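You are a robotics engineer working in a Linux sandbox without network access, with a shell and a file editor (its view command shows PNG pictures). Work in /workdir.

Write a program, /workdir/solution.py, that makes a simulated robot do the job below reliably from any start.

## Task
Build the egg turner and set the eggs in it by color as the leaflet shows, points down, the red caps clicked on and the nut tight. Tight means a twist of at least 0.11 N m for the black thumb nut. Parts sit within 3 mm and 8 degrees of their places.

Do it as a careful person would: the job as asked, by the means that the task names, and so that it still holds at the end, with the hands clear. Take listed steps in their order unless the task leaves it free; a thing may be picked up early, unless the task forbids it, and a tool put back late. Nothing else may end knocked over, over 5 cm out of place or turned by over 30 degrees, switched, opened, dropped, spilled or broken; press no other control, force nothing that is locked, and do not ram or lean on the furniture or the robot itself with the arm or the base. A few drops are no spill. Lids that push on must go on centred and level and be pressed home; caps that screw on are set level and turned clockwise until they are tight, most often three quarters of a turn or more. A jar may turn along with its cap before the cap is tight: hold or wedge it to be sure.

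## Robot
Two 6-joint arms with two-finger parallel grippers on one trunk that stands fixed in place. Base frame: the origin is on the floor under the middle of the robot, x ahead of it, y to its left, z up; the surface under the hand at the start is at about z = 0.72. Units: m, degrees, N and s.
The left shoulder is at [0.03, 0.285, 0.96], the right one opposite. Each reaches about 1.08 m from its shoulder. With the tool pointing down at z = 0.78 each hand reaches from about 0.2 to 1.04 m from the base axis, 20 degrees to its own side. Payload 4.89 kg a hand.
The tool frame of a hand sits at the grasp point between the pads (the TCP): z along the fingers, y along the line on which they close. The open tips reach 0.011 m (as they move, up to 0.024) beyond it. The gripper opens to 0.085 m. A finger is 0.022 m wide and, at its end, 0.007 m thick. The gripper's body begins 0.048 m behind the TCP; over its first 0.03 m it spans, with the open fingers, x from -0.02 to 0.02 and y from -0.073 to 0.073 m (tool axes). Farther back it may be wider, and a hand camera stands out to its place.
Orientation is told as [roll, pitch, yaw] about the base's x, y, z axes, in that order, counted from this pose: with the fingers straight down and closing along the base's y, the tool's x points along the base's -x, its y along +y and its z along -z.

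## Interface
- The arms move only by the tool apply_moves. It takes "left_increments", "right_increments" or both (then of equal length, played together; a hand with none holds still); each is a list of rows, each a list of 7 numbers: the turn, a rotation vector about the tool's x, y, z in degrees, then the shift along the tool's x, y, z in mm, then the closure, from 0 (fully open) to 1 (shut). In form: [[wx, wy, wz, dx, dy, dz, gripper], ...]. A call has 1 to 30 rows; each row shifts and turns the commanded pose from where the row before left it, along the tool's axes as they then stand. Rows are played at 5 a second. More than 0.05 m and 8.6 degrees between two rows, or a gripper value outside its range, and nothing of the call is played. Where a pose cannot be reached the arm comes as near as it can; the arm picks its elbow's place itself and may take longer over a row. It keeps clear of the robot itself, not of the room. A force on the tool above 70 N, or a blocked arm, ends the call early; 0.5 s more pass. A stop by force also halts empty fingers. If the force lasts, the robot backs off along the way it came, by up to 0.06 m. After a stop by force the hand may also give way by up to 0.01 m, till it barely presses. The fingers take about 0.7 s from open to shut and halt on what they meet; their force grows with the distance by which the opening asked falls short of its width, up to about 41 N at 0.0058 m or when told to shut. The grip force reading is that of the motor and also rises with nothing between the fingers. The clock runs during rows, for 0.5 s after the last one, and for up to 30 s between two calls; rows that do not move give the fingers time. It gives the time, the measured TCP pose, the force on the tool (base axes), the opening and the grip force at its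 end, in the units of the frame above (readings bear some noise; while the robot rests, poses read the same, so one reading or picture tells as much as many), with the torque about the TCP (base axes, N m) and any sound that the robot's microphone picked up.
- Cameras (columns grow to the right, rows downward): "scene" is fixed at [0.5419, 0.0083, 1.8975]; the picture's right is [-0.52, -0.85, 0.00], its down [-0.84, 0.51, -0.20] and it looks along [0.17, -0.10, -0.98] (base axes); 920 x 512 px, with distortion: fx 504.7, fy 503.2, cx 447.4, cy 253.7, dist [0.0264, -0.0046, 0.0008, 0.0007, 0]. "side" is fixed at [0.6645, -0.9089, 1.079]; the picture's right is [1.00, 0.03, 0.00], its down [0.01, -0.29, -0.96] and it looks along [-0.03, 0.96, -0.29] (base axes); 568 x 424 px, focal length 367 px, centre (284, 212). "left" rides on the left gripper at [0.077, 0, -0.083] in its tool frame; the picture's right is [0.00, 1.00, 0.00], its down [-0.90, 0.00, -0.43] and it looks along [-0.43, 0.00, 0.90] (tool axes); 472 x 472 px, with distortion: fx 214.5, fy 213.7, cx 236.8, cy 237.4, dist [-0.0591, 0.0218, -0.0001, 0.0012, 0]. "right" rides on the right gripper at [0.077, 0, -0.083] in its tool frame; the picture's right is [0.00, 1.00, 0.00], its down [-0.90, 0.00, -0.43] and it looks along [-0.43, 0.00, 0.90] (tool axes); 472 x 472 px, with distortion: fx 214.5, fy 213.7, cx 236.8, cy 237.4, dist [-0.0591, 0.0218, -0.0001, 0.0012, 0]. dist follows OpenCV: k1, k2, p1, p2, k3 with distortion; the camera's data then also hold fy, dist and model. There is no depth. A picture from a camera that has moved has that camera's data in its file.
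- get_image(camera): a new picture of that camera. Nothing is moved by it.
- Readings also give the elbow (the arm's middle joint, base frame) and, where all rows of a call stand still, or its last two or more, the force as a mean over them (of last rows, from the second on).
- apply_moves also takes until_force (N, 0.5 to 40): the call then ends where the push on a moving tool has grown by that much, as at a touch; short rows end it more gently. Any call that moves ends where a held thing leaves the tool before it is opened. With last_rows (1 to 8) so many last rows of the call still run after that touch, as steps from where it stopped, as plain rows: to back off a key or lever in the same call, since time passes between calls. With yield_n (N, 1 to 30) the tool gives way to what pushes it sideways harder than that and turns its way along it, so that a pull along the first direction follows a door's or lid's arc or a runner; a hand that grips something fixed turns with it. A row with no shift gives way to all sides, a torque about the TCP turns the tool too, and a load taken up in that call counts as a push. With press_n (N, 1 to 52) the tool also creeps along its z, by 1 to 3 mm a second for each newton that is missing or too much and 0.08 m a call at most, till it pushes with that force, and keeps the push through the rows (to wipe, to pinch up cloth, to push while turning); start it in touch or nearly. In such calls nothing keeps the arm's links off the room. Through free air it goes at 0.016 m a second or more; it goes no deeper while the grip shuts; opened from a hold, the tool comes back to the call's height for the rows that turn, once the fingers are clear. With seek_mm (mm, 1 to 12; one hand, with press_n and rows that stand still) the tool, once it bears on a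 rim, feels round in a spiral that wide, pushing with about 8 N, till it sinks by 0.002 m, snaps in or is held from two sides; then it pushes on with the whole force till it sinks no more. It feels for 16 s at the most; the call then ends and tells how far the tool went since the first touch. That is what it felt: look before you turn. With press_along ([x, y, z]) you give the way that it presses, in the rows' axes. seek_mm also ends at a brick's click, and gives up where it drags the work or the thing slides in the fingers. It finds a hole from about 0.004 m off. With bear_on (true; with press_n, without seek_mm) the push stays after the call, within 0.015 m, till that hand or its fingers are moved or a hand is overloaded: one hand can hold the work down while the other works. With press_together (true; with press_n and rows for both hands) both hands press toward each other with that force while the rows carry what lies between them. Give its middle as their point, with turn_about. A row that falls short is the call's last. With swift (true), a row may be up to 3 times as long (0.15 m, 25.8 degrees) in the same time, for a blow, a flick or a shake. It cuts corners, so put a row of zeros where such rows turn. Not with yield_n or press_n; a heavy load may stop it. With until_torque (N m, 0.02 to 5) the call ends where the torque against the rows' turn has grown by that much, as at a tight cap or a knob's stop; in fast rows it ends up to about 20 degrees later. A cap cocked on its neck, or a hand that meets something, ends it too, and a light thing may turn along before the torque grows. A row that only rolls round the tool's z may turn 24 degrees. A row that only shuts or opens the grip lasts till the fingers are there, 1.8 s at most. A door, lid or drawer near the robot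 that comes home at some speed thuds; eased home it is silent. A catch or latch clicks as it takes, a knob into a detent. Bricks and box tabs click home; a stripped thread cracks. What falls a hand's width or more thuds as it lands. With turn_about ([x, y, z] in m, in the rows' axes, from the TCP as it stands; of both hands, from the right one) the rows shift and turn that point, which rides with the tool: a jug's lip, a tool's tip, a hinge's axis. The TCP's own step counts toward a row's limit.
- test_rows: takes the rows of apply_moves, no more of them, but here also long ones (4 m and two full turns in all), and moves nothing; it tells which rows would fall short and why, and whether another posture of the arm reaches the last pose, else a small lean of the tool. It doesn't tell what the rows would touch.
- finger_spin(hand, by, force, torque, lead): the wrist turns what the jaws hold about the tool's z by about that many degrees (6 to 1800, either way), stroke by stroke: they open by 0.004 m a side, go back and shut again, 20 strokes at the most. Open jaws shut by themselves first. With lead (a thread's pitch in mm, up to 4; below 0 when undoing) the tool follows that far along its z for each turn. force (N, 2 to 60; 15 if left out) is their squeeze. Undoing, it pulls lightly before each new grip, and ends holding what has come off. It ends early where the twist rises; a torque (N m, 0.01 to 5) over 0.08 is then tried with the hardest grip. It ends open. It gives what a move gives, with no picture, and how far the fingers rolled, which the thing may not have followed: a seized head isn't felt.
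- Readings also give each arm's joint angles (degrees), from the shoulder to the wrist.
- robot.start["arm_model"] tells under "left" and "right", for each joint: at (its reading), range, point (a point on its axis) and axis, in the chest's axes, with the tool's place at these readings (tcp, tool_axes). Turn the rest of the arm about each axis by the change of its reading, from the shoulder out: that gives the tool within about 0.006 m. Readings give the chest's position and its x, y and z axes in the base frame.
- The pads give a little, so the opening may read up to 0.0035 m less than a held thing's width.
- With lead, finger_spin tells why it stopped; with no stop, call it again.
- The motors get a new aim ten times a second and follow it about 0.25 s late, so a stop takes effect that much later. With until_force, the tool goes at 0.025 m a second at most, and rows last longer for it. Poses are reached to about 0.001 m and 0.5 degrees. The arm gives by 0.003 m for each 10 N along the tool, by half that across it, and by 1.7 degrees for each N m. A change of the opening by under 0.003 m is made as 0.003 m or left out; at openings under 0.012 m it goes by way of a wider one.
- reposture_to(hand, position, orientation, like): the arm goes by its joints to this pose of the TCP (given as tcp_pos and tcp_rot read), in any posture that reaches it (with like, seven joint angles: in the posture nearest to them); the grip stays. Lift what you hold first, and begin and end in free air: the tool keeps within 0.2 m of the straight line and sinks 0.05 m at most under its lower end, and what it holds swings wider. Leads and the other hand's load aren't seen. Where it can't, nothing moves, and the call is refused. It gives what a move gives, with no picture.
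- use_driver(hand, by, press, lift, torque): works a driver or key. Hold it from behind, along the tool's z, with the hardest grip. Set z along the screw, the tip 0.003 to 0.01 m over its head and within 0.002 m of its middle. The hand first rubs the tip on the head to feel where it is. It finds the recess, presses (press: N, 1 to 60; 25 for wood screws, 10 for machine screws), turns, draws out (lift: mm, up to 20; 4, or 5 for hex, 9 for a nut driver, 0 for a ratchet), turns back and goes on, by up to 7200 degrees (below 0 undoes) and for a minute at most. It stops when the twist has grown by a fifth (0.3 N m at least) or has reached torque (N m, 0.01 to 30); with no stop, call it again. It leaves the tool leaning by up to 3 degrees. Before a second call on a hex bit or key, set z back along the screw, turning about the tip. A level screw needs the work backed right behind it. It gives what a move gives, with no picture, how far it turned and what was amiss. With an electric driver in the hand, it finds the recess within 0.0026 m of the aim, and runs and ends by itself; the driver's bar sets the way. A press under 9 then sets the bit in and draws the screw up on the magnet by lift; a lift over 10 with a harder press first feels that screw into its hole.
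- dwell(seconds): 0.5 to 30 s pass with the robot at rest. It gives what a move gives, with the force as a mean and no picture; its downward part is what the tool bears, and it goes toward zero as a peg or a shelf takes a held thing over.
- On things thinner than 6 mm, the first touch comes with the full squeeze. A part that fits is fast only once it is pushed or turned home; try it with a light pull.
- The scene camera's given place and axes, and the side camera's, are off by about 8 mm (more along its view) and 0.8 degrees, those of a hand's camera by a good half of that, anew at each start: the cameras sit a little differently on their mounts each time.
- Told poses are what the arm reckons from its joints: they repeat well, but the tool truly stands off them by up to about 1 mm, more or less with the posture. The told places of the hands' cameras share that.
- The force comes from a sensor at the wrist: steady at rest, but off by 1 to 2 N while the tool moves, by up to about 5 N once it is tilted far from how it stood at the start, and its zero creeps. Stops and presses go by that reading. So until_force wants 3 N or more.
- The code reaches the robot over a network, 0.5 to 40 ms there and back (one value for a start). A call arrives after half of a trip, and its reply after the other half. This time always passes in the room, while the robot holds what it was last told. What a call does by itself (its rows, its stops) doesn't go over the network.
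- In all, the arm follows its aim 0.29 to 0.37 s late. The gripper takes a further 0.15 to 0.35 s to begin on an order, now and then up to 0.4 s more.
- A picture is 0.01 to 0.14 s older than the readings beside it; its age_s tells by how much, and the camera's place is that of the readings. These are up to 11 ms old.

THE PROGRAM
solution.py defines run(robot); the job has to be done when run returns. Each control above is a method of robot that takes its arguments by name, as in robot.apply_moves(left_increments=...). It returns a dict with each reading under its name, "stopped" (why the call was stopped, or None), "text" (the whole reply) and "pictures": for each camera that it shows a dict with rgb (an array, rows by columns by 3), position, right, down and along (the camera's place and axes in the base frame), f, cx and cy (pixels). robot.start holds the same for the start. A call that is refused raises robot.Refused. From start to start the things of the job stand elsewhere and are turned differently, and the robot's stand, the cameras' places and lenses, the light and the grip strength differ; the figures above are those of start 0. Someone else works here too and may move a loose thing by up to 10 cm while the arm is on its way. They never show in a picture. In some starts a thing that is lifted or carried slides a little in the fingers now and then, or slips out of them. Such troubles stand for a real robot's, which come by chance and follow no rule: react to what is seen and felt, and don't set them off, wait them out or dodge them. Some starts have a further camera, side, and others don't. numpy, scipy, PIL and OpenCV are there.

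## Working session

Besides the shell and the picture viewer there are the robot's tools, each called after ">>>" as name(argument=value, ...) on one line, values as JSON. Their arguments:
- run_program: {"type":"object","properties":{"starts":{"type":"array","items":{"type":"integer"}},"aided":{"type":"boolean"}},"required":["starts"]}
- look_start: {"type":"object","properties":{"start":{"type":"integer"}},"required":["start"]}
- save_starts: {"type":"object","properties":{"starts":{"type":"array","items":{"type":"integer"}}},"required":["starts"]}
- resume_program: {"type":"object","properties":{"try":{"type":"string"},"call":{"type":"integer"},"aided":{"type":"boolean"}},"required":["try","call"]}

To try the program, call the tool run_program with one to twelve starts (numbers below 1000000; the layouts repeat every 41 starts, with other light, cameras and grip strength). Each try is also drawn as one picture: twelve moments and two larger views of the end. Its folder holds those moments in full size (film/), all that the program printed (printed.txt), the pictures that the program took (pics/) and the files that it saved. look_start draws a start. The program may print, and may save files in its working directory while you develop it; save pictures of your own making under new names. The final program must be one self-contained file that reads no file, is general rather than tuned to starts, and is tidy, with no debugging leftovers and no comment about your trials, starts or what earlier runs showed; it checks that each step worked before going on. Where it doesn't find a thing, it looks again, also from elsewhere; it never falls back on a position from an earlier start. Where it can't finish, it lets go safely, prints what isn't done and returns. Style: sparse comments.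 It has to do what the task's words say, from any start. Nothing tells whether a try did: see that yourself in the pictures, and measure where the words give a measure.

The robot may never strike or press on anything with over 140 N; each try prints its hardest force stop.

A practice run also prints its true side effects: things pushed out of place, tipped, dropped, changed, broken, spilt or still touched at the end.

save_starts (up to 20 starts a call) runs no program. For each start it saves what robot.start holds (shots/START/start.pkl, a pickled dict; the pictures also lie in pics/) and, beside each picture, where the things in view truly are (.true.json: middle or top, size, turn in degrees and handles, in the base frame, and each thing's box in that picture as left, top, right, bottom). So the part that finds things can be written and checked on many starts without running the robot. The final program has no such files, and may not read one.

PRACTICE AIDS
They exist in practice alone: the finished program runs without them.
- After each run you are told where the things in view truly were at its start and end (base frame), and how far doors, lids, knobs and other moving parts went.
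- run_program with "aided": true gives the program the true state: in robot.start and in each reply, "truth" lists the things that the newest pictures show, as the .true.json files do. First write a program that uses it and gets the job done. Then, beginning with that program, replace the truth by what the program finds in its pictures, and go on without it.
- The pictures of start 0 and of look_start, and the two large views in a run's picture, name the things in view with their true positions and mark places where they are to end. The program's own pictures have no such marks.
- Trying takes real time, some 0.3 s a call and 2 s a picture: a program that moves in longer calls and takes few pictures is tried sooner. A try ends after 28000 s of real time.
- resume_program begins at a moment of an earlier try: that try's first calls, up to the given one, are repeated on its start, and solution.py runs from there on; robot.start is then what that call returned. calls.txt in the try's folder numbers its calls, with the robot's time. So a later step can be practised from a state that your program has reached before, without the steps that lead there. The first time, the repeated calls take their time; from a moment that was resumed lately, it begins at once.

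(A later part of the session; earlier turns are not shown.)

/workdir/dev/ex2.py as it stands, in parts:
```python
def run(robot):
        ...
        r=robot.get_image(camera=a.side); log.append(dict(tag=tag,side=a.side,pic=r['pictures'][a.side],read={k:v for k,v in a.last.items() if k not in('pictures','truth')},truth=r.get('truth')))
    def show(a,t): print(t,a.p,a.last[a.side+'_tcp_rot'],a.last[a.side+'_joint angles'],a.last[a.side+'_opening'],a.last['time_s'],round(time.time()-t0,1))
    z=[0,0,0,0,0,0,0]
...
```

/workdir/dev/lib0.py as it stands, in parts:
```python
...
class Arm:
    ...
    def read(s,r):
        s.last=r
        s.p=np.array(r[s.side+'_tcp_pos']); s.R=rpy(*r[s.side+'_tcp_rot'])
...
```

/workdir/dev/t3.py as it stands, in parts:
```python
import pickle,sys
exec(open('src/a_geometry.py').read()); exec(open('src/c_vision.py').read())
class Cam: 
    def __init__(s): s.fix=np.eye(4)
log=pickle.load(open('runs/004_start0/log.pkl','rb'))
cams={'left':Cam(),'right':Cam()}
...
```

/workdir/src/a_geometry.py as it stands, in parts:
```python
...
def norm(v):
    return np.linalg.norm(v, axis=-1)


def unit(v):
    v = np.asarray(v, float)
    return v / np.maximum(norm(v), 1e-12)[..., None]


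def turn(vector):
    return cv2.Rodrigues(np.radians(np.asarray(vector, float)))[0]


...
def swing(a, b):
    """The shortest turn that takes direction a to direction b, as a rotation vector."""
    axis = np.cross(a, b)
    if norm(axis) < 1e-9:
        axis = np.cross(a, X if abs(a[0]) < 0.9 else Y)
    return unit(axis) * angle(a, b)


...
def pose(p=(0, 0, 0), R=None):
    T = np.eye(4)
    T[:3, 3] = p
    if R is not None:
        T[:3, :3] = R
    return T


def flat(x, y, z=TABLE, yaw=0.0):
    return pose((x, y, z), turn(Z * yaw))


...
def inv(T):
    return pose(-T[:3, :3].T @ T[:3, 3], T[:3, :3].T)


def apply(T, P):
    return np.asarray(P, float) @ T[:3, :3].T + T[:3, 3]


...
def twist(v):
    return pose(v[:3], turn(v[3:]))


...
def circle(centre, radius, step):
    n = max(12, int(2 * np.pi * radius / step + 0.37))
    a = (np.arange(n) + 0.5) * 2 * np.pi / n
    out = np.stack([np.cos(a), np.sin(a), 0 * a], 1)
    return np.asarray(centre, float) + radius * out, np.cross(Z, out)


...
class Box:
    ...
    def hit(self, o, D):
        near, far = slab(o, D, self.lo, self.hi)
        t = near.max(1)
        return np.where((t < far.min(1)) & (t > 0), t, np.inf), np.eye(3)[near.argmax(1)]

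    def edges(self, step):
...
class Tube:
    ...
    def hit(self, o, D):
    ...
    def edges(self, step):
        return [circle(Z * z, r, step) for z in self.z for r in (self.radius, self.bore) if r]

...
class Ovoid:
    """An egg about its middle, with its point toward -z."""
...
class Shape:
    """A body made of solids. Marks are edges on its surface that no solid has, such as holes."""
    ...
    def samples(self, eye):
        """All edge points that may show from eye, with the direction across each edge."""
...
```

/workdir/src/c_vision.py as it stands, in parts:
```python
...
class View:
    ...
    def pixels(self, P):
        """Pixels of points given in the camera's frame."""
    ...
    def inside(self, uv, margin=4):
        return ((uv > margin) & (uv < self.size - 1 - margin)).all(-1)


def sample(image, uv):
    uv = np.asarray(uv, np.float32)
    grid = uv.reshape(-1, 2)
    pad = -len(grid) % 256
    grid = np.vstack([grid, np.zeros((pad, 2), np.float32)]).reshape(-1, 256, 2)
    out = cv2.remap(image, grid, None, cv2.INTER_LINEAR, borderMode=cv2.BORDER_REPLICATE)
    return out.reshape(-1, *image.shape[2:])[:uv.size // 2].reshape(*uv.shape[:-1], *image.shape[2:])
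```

View /tmp/a.png

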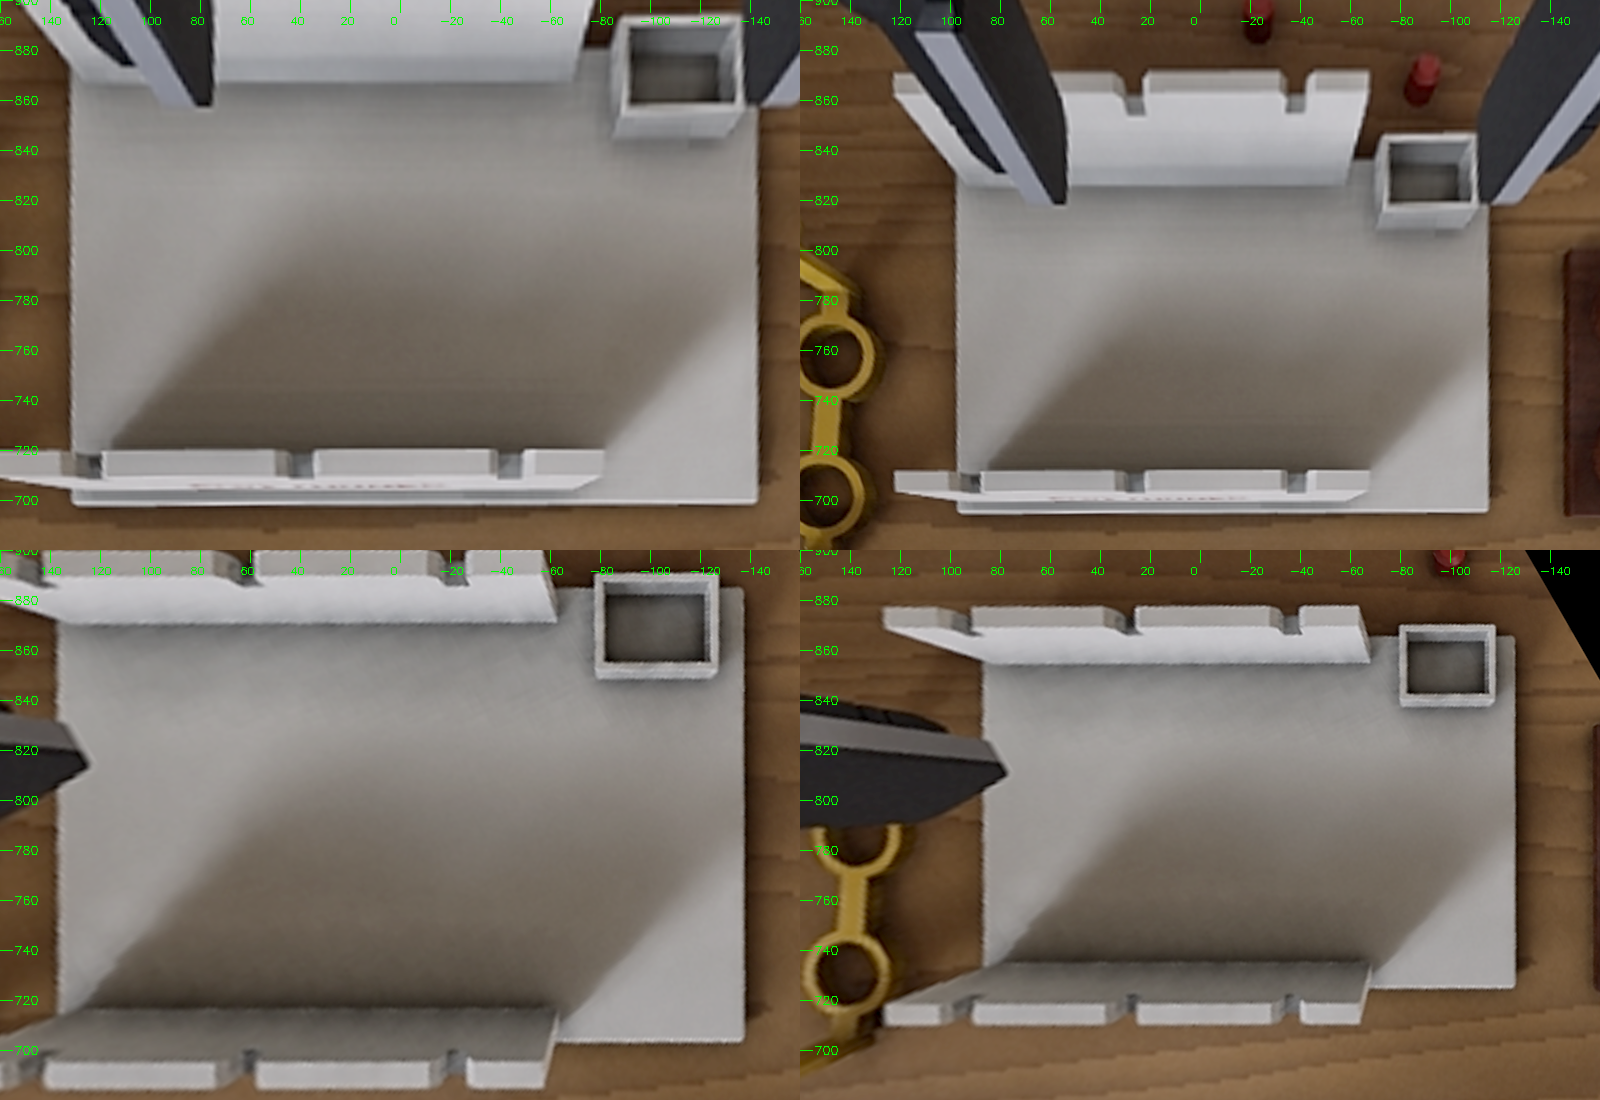

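```bash
cd /workdir; cat >> src/c_vision.py <<'E'


def find_edges(view, P, M, reach, belongs=None):
    """Searches across each model edge (camera frame) for the picture's edge.

    Gives the found pixels, the search directions and the edges' strength."""
    uv = view.pixels(P)
    along = unit(view.pixels(P + 0.2 * unit(np.cross(M, P))) - uv)
    n = np.stack([-along[:, 1], along[:, 0]], 1)
    n *= np.sign(((view.pixels(P + 0.2 * M) - uv) * n).sum(1))[:, None]
    t = np.arange(-reach - 2, reach + 2.01, 0.5)
    grid = uv[:, None] + t[:, None] * n[:, None]
    profile = sum(sample(view.image, grid + s * along[:, None]) for s in (-0.8, 0, 0.8)) / 3
    slope = 2 * norm(ndimage.gaussian_filter1d(profile, 1.2, axis=1, order=1, mode="nearest"))
    peak = np.zeros(slope.shape, bool)
    peak[:, 4:-4] = (slope[:, 4:-4] >= slope[:, 3:-5]) & (slope[:, 4:-4] > slope[:, 5:-3])
    score = np.sqrt(slope) * peak * np.exp(-0.5 * (t / reach) ** 2)
    if belongs is not None:
        b = sample(belongs, grid)
        score[:, 4:-4] *= np.clip(b[:, :-8] - b[:, 8:], 0.03, 1)
    k = np.clip(score.argmax(1), 1, len(t) - 2)
    rows = np.arange(len(k))
    a, b, c = slope[rows, k - 1], slope[rows, k], slope[rows, k + 1]
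    offset = t[k] + 0.25 * np.clip((a - c) / np.minimum(a - 2 * b + c, -1e-6), -1, 1)
    return uv + offset[:, None] * n, n, b * (score[rows, k] > 0) * view.inside(uv)
E
cat > dev/models.py <<'E'
def frame_shape(d):
    S=[Box((-d['px'],d['px']),(-d['py'],d['py']),(0,d['pz']))]
    slots=d['s0']+d['pitch']*np.arange(3)
    ends=np.r_[d['w0'],np.c_[slots-d['sw'],slots+d['sw']].ravel(),d['w1']].reshape(-1,2)
    for x in ((d['f0'],d['f1']),(d['b0'],d['b1'])):
        S.append(Box(x,(d['w0'],d['w1']),(d['pz'],d['sz'])))
        S+=[Box(x,e,(d['sz'],d['h'])) for e in ends]
    cx,cy,ix,iy,t,z=d['cx'],d['cy'],d['ix'],d['iy'],d['t'],(d['pz'],d['ph'])
    for s in(1,-1):
        S+=[Box((cx+s*ix,cx+s*(ix+t)),(cy-iy-t,cy+iy+t),z),Box((cx-ix,cx+ix),(cy+s*iy,cy+s*(iy+t)),z)]
    return Shape(S,step=3.0)
FD=dict(px=94,py=142,pz=5,s0=-35,pitch=66,sw=4.5,w0=-67,w1=132,f0=-87,f1=-79,b0=79,b1=87,sz=52,h=63,cx=76,cy=-106,ix=16,iy=21,t=4,ph=22)
AX=turn(Y*90)
def cradle_shape(d):
    S=[Box((-d['ring']+d['ro']-1,d['ring']-d['ro']+1),(-d['bw'],d['bw']),(0,d['t']))]
    for s in(1,-1):
        S+=[Tube(d['ro'],(0,d['t']),pose((s*d['ring'],0,0)),d['ri']),
            Box((s*(d['ring']+d['ro']-1),s*d['e0']),(-d['bw'],d['bw']),(0,d['t'])),
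            Box((s*d['e0'],s*d['e1']),(-d['ew'],d['ew']),(0,d['eh'] if s>0 else d['eh2'])),
            Tube(d['tr'],(s*d['e1'],s*d['L']),pose((0,0,d['tz']),AX))]
    S.append(Tube(d['pr'],(d['eh'],d['H']),pose((d['pinx'],0,0))))
    return Shape(S)
CD=dict(ring=35,ro=23,ri=17,bw=7,t=8,e0=71,e1=77,ew=10,eh=46,eh2=46,tr=4,L=94,tz=38,pr=3,H=64,pinx=74)
def bar_shape(d):
    return Shape([Box((-d['L'],d['L']),(-d['w'],d['w']),(0,d['t'])),Box((d['a0'],d['a1']),(-d['tw'],d['tw']),(d['t'],d['H']))],
        [circle((d[k],0,d['t']),d['hr'],1.2) for k in('h0','h1','h2','h3')])
BD=dict(L=114,w=7,t=6,a0=-20,a1=20,tw=3,H=22,h0=-104,h1=-35,h2=35,h3=104,hr=3.5)
def motor_shape(d):
    return Shape([Box((-d['x'],d['x']),(-d['y'],d['y']),(0,d['h'])),Tube(d['dr'],(d['h'],d['dh']),pose((d['ox'],d['oy'],0))),Tube(d['sr'],(d['dh'],d['H']),pose((d['ox'],d['oy'],0)))],step=1.5)
MD=dict(x=20,y=15,h=50,dr=11,dh=54,sr=3,H=76,ox=0,oy=0)
def finger_drop(w): return np.sqrt(57.5**2-(w/2-5.65)**2)-44
def gripper_shape(w):
    h,d=w/2,finger_drop(w)
    S=[Box((-21,21),(-38,38),(-85,-62)),Tube(38,(-150,-85))]
    for s in(1,-1):
        S+=[Box((-11,11),(s*h,s*(h+7.5)),(d-26.5,d+11)),Box((-11,11),(s*(h+7),s*(h+14)),(d-27,d-6)),
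            Box((-14,14),(s*(h+2),s*(h+31)),(d-46,d-26))]
        for a,b,wx in (((0,s*13.2,-77.5),(0,s*(h+7.5),d-33.5),19.5),((0,s*(31.2+h*.73),-87+d*1.0),(0,s*(h+25.5),d-40),14)):
            a,b=np.array(a),np.array(b)
            S.append(Box((-wx,wx),(-6,6),(-6,norm(b-a)+6),pose(a,turn(swing(Z,b-a)))))
    return Shape(S,step=4)
MOUNT=pose((77,0,-83),Rotation.from_euler('xyz',[-25.5,0,90],degrees=True).as_matrix())
E
cat > dev/fitdims.py <<'E'
import pickle,sys
for f in('src/a_geometry.py','src/c_vision.py','dev/models.py'): exec(open(f).read())
np.set_printoptions(precision=2,suppress=True,linewidth=200)
class Cam:
    def __init__(s): s.fix=np.eye(4)
log=pickle.load(open('runs/004_start0/log.pkl','rb'))
cams={'left':Cam(),'right':Cam()}
V=[View(l['pic'],cams[l['side']]) for l in log]
for v,l in zip(V,log): v.w=l['read'][l['side']+'_opening']*1000; v.side=l['side']
G={}
def unhidden(v,Pc):
    w=round(v.w)
    if w not in G: G[w]=gripper_shape(w)
    T=MOUNT@v.camera.fix; ok=np.ones(len(Pc),bool)
    for o in((3,0,0),(-3,0,0),(0,3,0),(0,-3,0)):
        Q=unit(Pc)*120+o
        ok&=G[w].hit(T[:3,3],unit(Q)@T[:3,:3].T)[0]>norm(Pc)
    return ok&(Pc[:,2]>20)
def joint(get,x,sig,reaches,outer_only=(),verbose=True):
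    """get(x)-> list of (view, shape, pose in camera)"""
    x=dict(x); x0=dict(x); keys=[k for k in sig if sig[k]>0]
    for it,reach in enumerate(reaches):
        data=[]
        for v,sh,T in get(x):
            idx,P,M,outer=sh.edges(inv(T)[:3,3]); Pc=apply(T,P)
            ok=unhidden(v,Pc)
            if reach>2.5: ok&=outer
            idx,Pc,M=idx[ok],Pc[ok],M[ok]@T[:3,:3].T
            uv,n,st=find_edges(v,Pc,M,reach); k=st>2
            data.append((idx[k],uv[k],n[k],np.minimum(1,st[k]/10),len(sh.samples(inv(T)[:3,3])[0])))
        def res(x):
            out=[]
            for (v,sh,T),(idx,uv,n,w,cnt) in zip(get(x),data):
                P=sh.samples(inv(T)[:3,3])[0]
                if len(P)!=cnt: return None
                out.append(((v.pixels(apply(T,P[idx]))-uv)*n).sum(1))
            return np.concatenate(out)
        r=res(x); W=np.concatenate([d[3] for d in data]); J=[]
        for k in keys:
            for e in(0.01,-0.01):
                rr=res({**x,k:x[k]+e})
                if rr is not None: break
            J.append((rr-r)/e)
        J=np.array(J).T; S=np.array([sig[k] for k in keys]); off=np.array([x[k]-x0[k] for k in keys]); dx=np.zeros(len(keys))
        for _ in range(8):
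            w=W/(1+((r+J@dx)/max(0.3,reach/4))**2)
            H=(J.T*w)@J+np.diag(1/S**2); dx=-np.linalg.solve(H,(J.T*w)@r+off/S**2)
        for k,d in zip(keys,dx): x[k]+=d
        if verbose: print(reach,len(r),'med',round(np.median(np.abs(r+J@dx)),3),flush=True)
    sd=np.sqrt(np.diag(np.linalg.inv(H)))
    print(' '.join(f'{k}={x[k]:.2f}' + (f'(+-{s:.1f})' if s>0.25 else '') for k,s in zip(keys,sd)))
    return x
def overlay(terms,out='/tmp/a.png',cols=3,size=600,pad=15):
    ims=[]
    for v,sh,T in terms:
        idx,P,M,outer=sh.edges(inv(T)[:3,3]); Pc=apply(T,P); ok=unhidden(v,Pc); uv=v.pixels(Pc)
        ins=v.inside(uv,0)&(Pc[:,2]>10); lo=np.maximum(uv[ins].min(0)-pad,0); hi=np.minimum(uv[ins].max(0)+pad,471); s=size/(hi-lo).max()
        A=np.array([[s,0,-lo[0]*s],[0,s,-lo[1]*s]])
        im=cv2.warpAffine((255*(v.rgb/255.)**0.7).astype(np.uint8),A,(size,size),flags=cv2.INTER_CUBIC)
        for p,o,k in zip((uv[ins]-lo)*s,outer[ins],ok[ins]): cv2.circle(im,(int(p[0]*16),int(p[1]*16)),14,((0,255,0) if o else (255,0,255)) if k else (255,0,0),-1,cv2.LINE_AA,4)
        ims.append(im)
    while len(ims)%cols: ims.append(ims[0]*0)
    cv2.imwrite(out,np.vstack([np.hstack(ims[i:i+cols]) for i in range(0,len(ims),cols)])[...,::-1])
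def setcams(x):
    for s in cams: cams[s].fix=twist(np.array([x[s[0]+str(i)] for i in range(6)]))
E
cat > dev/f1.py <<'E'
exec(open('dev/fitdims.py').read())
ids=[0,1,2,3,15,16,44,45,46,47,48]
cache={}
def shape(x):
    k=tuple(x[k] for k in FD)
    if k not in cache: cache[k]=frame_shape(x)
    return cache[k]
def get(x):
    setcams(x); sh=shape(x)
    return [(V[i],sh,inv(V[i].at)@flat(x['X'+V[i].side[0]],x['Y'+V[i].side[0]],x['Z'+V[i].side[0]],x['yaw'])) for i in ids]
x={**FD,'yaw':0}; sig={'yaw':1}
for s in 'lr':
    x.update({'X'+s:790,'Y'+s:0,'Z'+s:720}); sig.update({'X'+s:3,'Y'+s:3,'Z'+s:3})
    for i in range(6): x[s+str(i)]=0; sig[s+str(i)]=6 if i<3 else 0.6
x=joint(get,x,sig,[10,8,6,4])
sig.update({k:3 for k in FD})
x=joint(get,x,sig,[5,4,3,2.5,2,2,1.5])
pickle.dump(x,open('dev/frame.pkl','wb'))
g=get(x); overlay([g[i] for i in(0,2,4,5,6,9)])
E
time python3 dev/f1.py
```

```text
10 3295 med 0.502
8 3343 med 0.425
6 3308 med 0.364
4 3301 med 0.309
yaw=0.39 Xl=790.65 Yl=0.22 Zl=722.17(+-2.7) l0=-2.04 l1=-2.86(+-1.2) l2=4.09(+-2.4) l3=0.05 l4=0.18 l5=0.15 Xr=791.11 Yr=-0.35 Zr=720.67(+-0.4) r0=3.41 r1=2.80(+-0.3) r2=-9.30(+-0.3) r3=0.04 r4=0.13 r5=-0.28
5 3302 med 0.122
4 3420 med 0.12
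3 3415 med 0.119
2.5 8467 med 0.213
2 8333 med 0.201
2 8330 med 0.201
1.5 8215 med 0.194
yaw=0.04 Xl=790.12 Yl=-0.13 Zl=722.43(+-2.6) l0=-1.39 l1=-3.68(+-1.1) l2=6.71(+-2.4) l3=0.13 l4=0.00 l5=0.41 Xr=790.91 Yr=-1.16 Zr=723.66(+-0.7) r0=4.11 r1=2.22(+-0.3) r2=-9.31 r3=-0.04 r4=-0.05 r5=0.14 px=93.70 py=141.43 pz=3.11(+-0.6) s0=-34.86 pitch=69.65 sw=4.58 w0=-64.95 w1=134.91 f0=-87.64 f1=-78.96 b0=79.87 b1=88.46 sz=47.45(+-0.7) h=58.16(+-0.6) cx=75.43 cy=-104.85 ix=15.64 iy=20.64 t=3.23 ph=18.65(+-0.6)
real	0m5.626s
user	0m6.663s
sys	0m0.308s
```

View /tmp/a.png

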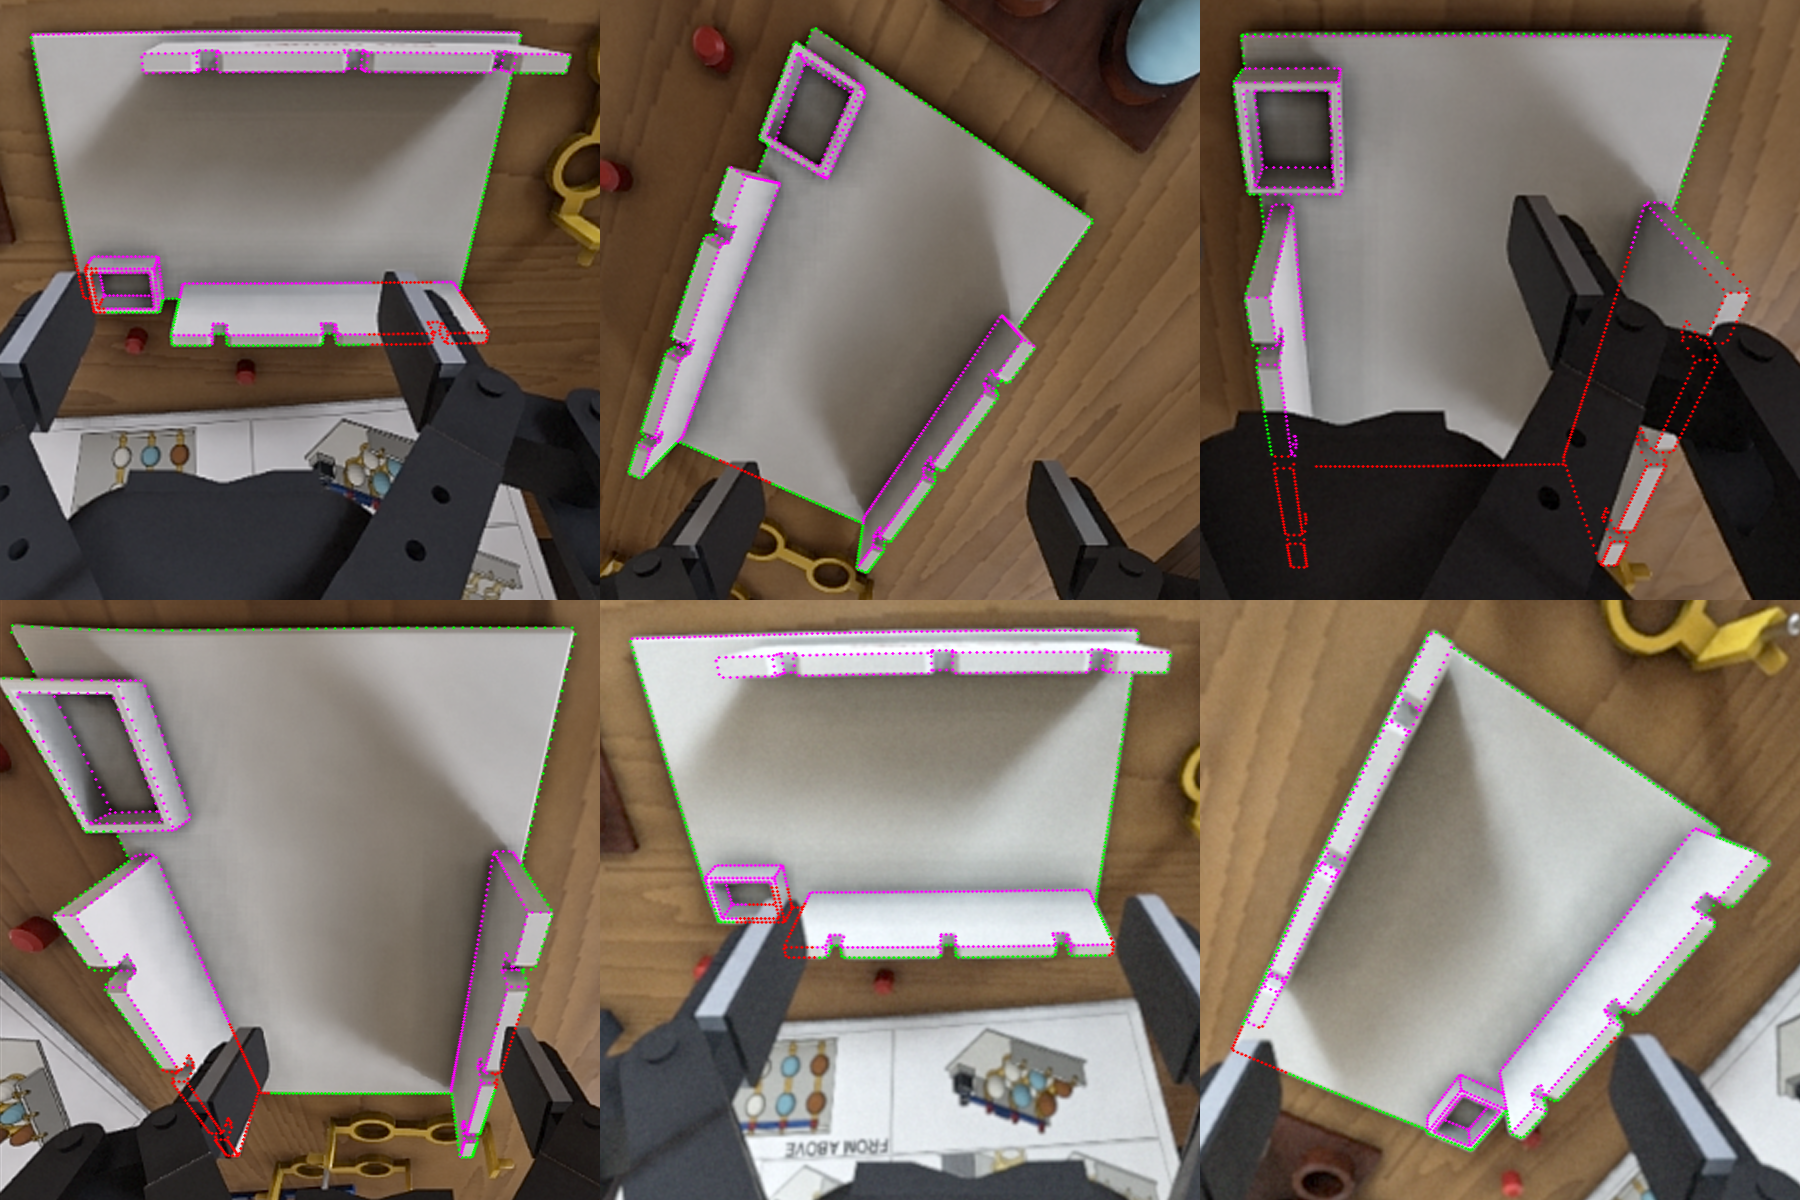

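```bash
cd /workdir; cat > dev/f2.py <<'E'
exec(open('dev/fitdims.py').read())
x=pickle.load(open('dev/frame.pkl','rb'))
ids=[0,1,2,3,15,16,23,44,45,46,47,48,29,30,31,33]
cache={}
def shape(x):
    k=tuple(x[k] for k in FD)+(x['p0'],)
    if k not in cache:
        s=frame_shape(x); s.solids[0].lo[2]=x['p0']; cache[k]=Shape(s.solids,step=3.)
    return cache[k]
def get(x):
    setcams(x); sh=shape(x)
    return [(V[i],sh,inv(V[i].at)@flat(x['X'+V[i].side[0]],x['Y'+V[i].side[0]],x['Z'+V[i].side[0]],x['yaw'])) for i in ids]
for k in('pz','sz','h','ph'): x[k]+=3.6
x['p0']=2; x['Zl']=x['Zr']=720; x['l2']=5.5;x['l1']=-3.1
sig={'yaw':1,'p0':3}
for s in 'lr':
    sig.update({'X'+s:3,'Y'+s:3,'Z'+s:0.1 if s=='r' else 2})
    for i in range(6): sig[s+str(i)]=6 if i<3 else 0.6
sig.update({k:3 for k in FD})
x=joint(get,x,sig,[4,3,2.5,2,2,1.5],verbose=False)
pickle.dump(x,open('dev/frame2.pkl','wb'))
setcams(x)
def pads(w):
    h,d=w/2,finger_drop(w)
    return Shape([Box((-11,11),(s*h,s*(h+7.5)),(d-26.5,d+11)) for s in(1,-1)])
_u=unhidden
unhidden=lambda v,P:np.ones(len(P),bool)
t=[(V[i],pads(V[i].w),inv(MOUNT@V[i].camera.fix)) for i in(0,7,9,44,51,53)]
overlay(t,size=600,pad=30)
E
time python3 dev/f2.py
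```

```text
yaw=0.02 p0=1.69(+-0.3) Xl=790.09 Yl=-0.14 Zl=720.96(+-0.5) l0=-1.38 l1=-2.76 l2=4.72(+-0.3) l3=0.15 l4=0.00 l5=0.44 Xr=790.94 Yr=-1.13 Zr=720.00 r0=4.26 r1=2.16 r2=-9.32 r3=-0.03 r4=-0.08 r5=0.17 px=93.81 py=141.59 pz=6.49(+-0.3) s0=-34.94 pitch=69.74 sw=4.58 w0=-65.02 w1=134.87 f0=-87.73 f1=-79.03 b0=79.96 b1=88.53 sz=50.77(+-0.3) h=61.66(+-0.3) cx=75.46 cy=-104.97 ix=15.69 iy=20.79 t=3.06 ph=22.30(+-0.3)
real	0m6.989s
user	0m7.461s
sys	0m0.292s
```

View /tmp/a.png

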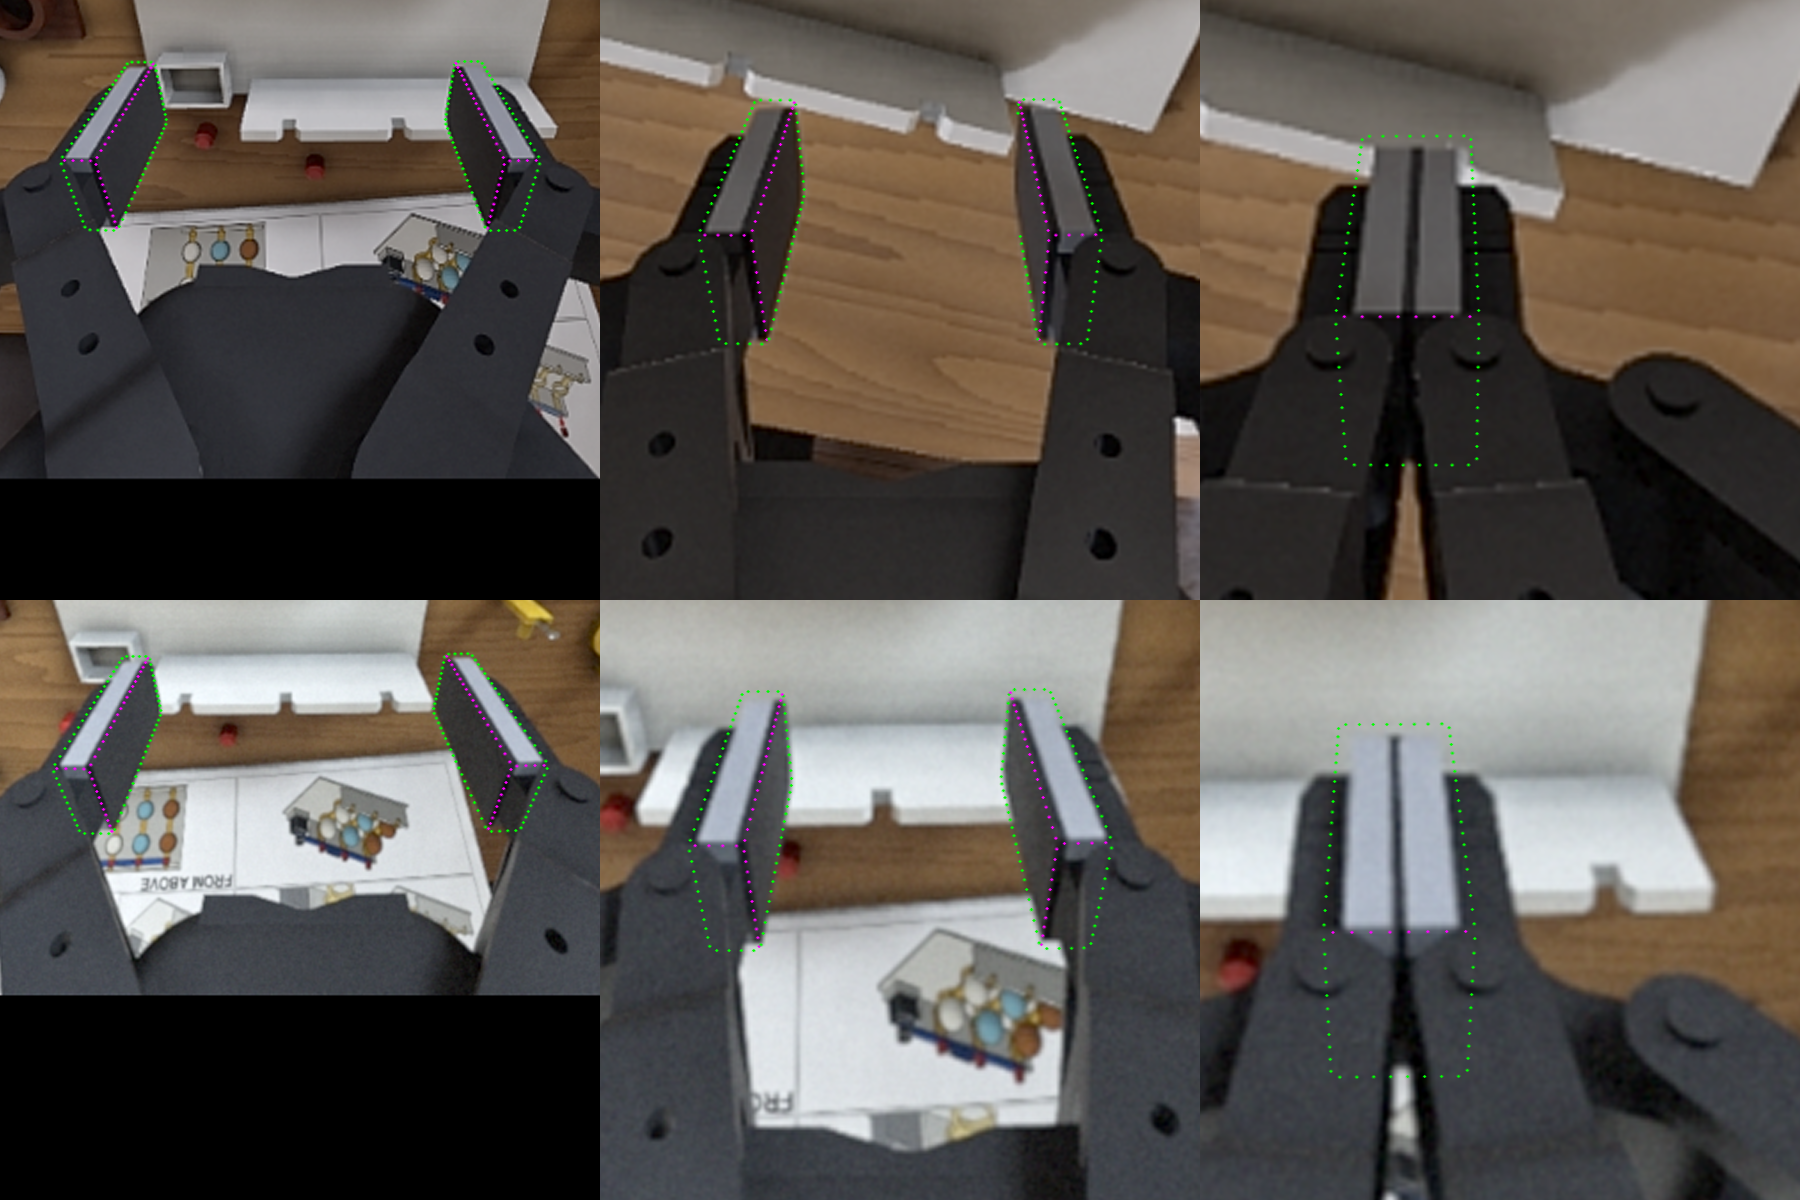

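```bash
cd /workdir; cat > dev/f3.py <<'E'
exec(open('dev/fitdims.py').read())
setcams(pickle.load(open('dev/frame2.pkl','rb')))
def run(name,build,D,ids,p,free=None,z=720,sg=3,reaches=[5,4,3,2.5,2,2,1.5,1.5],yaw=True):
    cache={}
    def get(x):
        k=tuple(x[k] for k in D)
        if k not in cache: cache[k]=build(x)
        return [(V[i],cache[k],inv(V[i].at)@flat(x['X'],x['Y'],x['Z'],x['yaw'])) for i in ids]
    x={**D,'X':p[0],'Y':p[1],'yaw':p[2],'Z':z}; sig={'X':3,'Y':3,'yaw':3 if yaw else 0}
    print(name)
    x=joint(get,x,sig,[4,3,3],verbose=False)
    sig.update({k:sg for k in D})
    x=joint(get,x,sig,reaches,verbose=False)
    return get(x)
a=run('cradle',cradle_shape,CD,[29,30,31,32,33,34],(742,210,-4),z=720.7)
a2=run('cradle2',cradle_shape,CD,[35,36,37],(726,503,-169),z=720.7)
b=run('bar',bar_shape,BD,[38,39,40,41,42],(922,406,13),z=720.7)
m=run('motor',motor_shape,MD,[17,18,19,20,23],(1020,-289,98))
c=run('cap',lambda d:Shape([Tube(d['r'],(0,d['h'])),Tube(d['r2'],(d['h'],d['H']))],step=1.),dict(r=8,h=14,r2=6,H=16),[15,17,19,23,20],(948,-165,0),yaw=False,sg=1)
n=run('nut',lambda d:Shape([Tube(d['r'],(0,d['h']),bore=d['b'])],step=1.),dict(r=13,h=14,b=3.5),[20,21,22,26],(884,-375,0),yaw=False,sg=1)
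e=run('egg',lambda d:Shape([Ovoid(d['r'],d['h'],d['t']/100)]),dict(r=21.5,h=28.5,t=10),[24,25,26,27,28],(521,-303,0),z=748.5,yaw=False,sg=5)
e2=run('egg',lambda d:Shape([Ovoid(d['r'],d['h'],d['t']/100)]),dict(r=21.5,h=28.5,t=10),[15,22,26,27,24],(729,-221,0),z=758.5,yaw=False,sg=5)
overlay([a[1],a[4],a2[0],b[1],b[3],m[1],m[2],c[3],n[1],e[1],e[0],e2[0]],cols=4,size=450,pad=8)
E
time python3 dev/f3.py
```

```text
cradle
X=740.98 Y=209.99 yaw=-4.16
X=742.42 Y=209.90 yaw=-4.13 ring=36.93 ro=22.96 ri=17.10 bw=7.09 t=8.04 e0=72.15 e1=77.59 ew=8.88 eh=45.12 eh2=45.06 tr=3.47 L=93.77 tz=34.98(+-0.3) pr=2.98 H=62.32(+-0.3) pinx=74.48
cradle2
X=727.15 Y=502.78 yaw=-168.91
X=726.62 Y=503.06 yaw=-168.96 ring=37.02 ro=22.98 ri=17.11 bw=7.06 t=7.69 e0=72.13 e1=77.86 ew=8.64 eh=44.62 eh2=45.14 tr=3.37 L=93.78(+-0.3) tz=34.37(+-0.3) pr=1.84 H=63.98(+-0.5) pinx=75.35
bar
X=921.98 Y=405.34 yaw=12.88
X=921.87 Y=405.33 yaw=12.85 L=113.91 w=7.14 t=6.76 a0=-18.41(+-0.3) a1=19.84(+-0.3) tw=3.17 H=20.54 h0=-104.85 h1=-34.99 h2=35.00 h3=104.94 hr=3.77
motor
X=1021.66 Y=-290.49 yaw=98.62(+-0.3)
X=1020.97 Y=-290.64 yaw=97.35 x=19.50 y=14.30 h=51.52 dr=16.32 dh=53.63 sr=2.93 H=73.81 ox=-0.05 oy=-0.09
cap
X=947.36 Y=-166.23
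X=948.15 Y=-165.32 r=8.08 h=12.01 r2=4.97 H=14.98
nut
X=883.11 Y=-375.57
X=883.50 Y=-375.23 r=13.22 h=11.86 b=2.99
egg
X=520.74 Y=-302.41
X=520.84 Y=-302.07 r=21.12 h=28.00 t=7.40(+-1.4)
egg
X=728.35 Y=-221.11
X=728.33 Y=-220.97 r=21.35 h=27.86 t=5.20(+-0.9)
real	0m6.438s
user	0m6.955s
sys	0m0.208s
```

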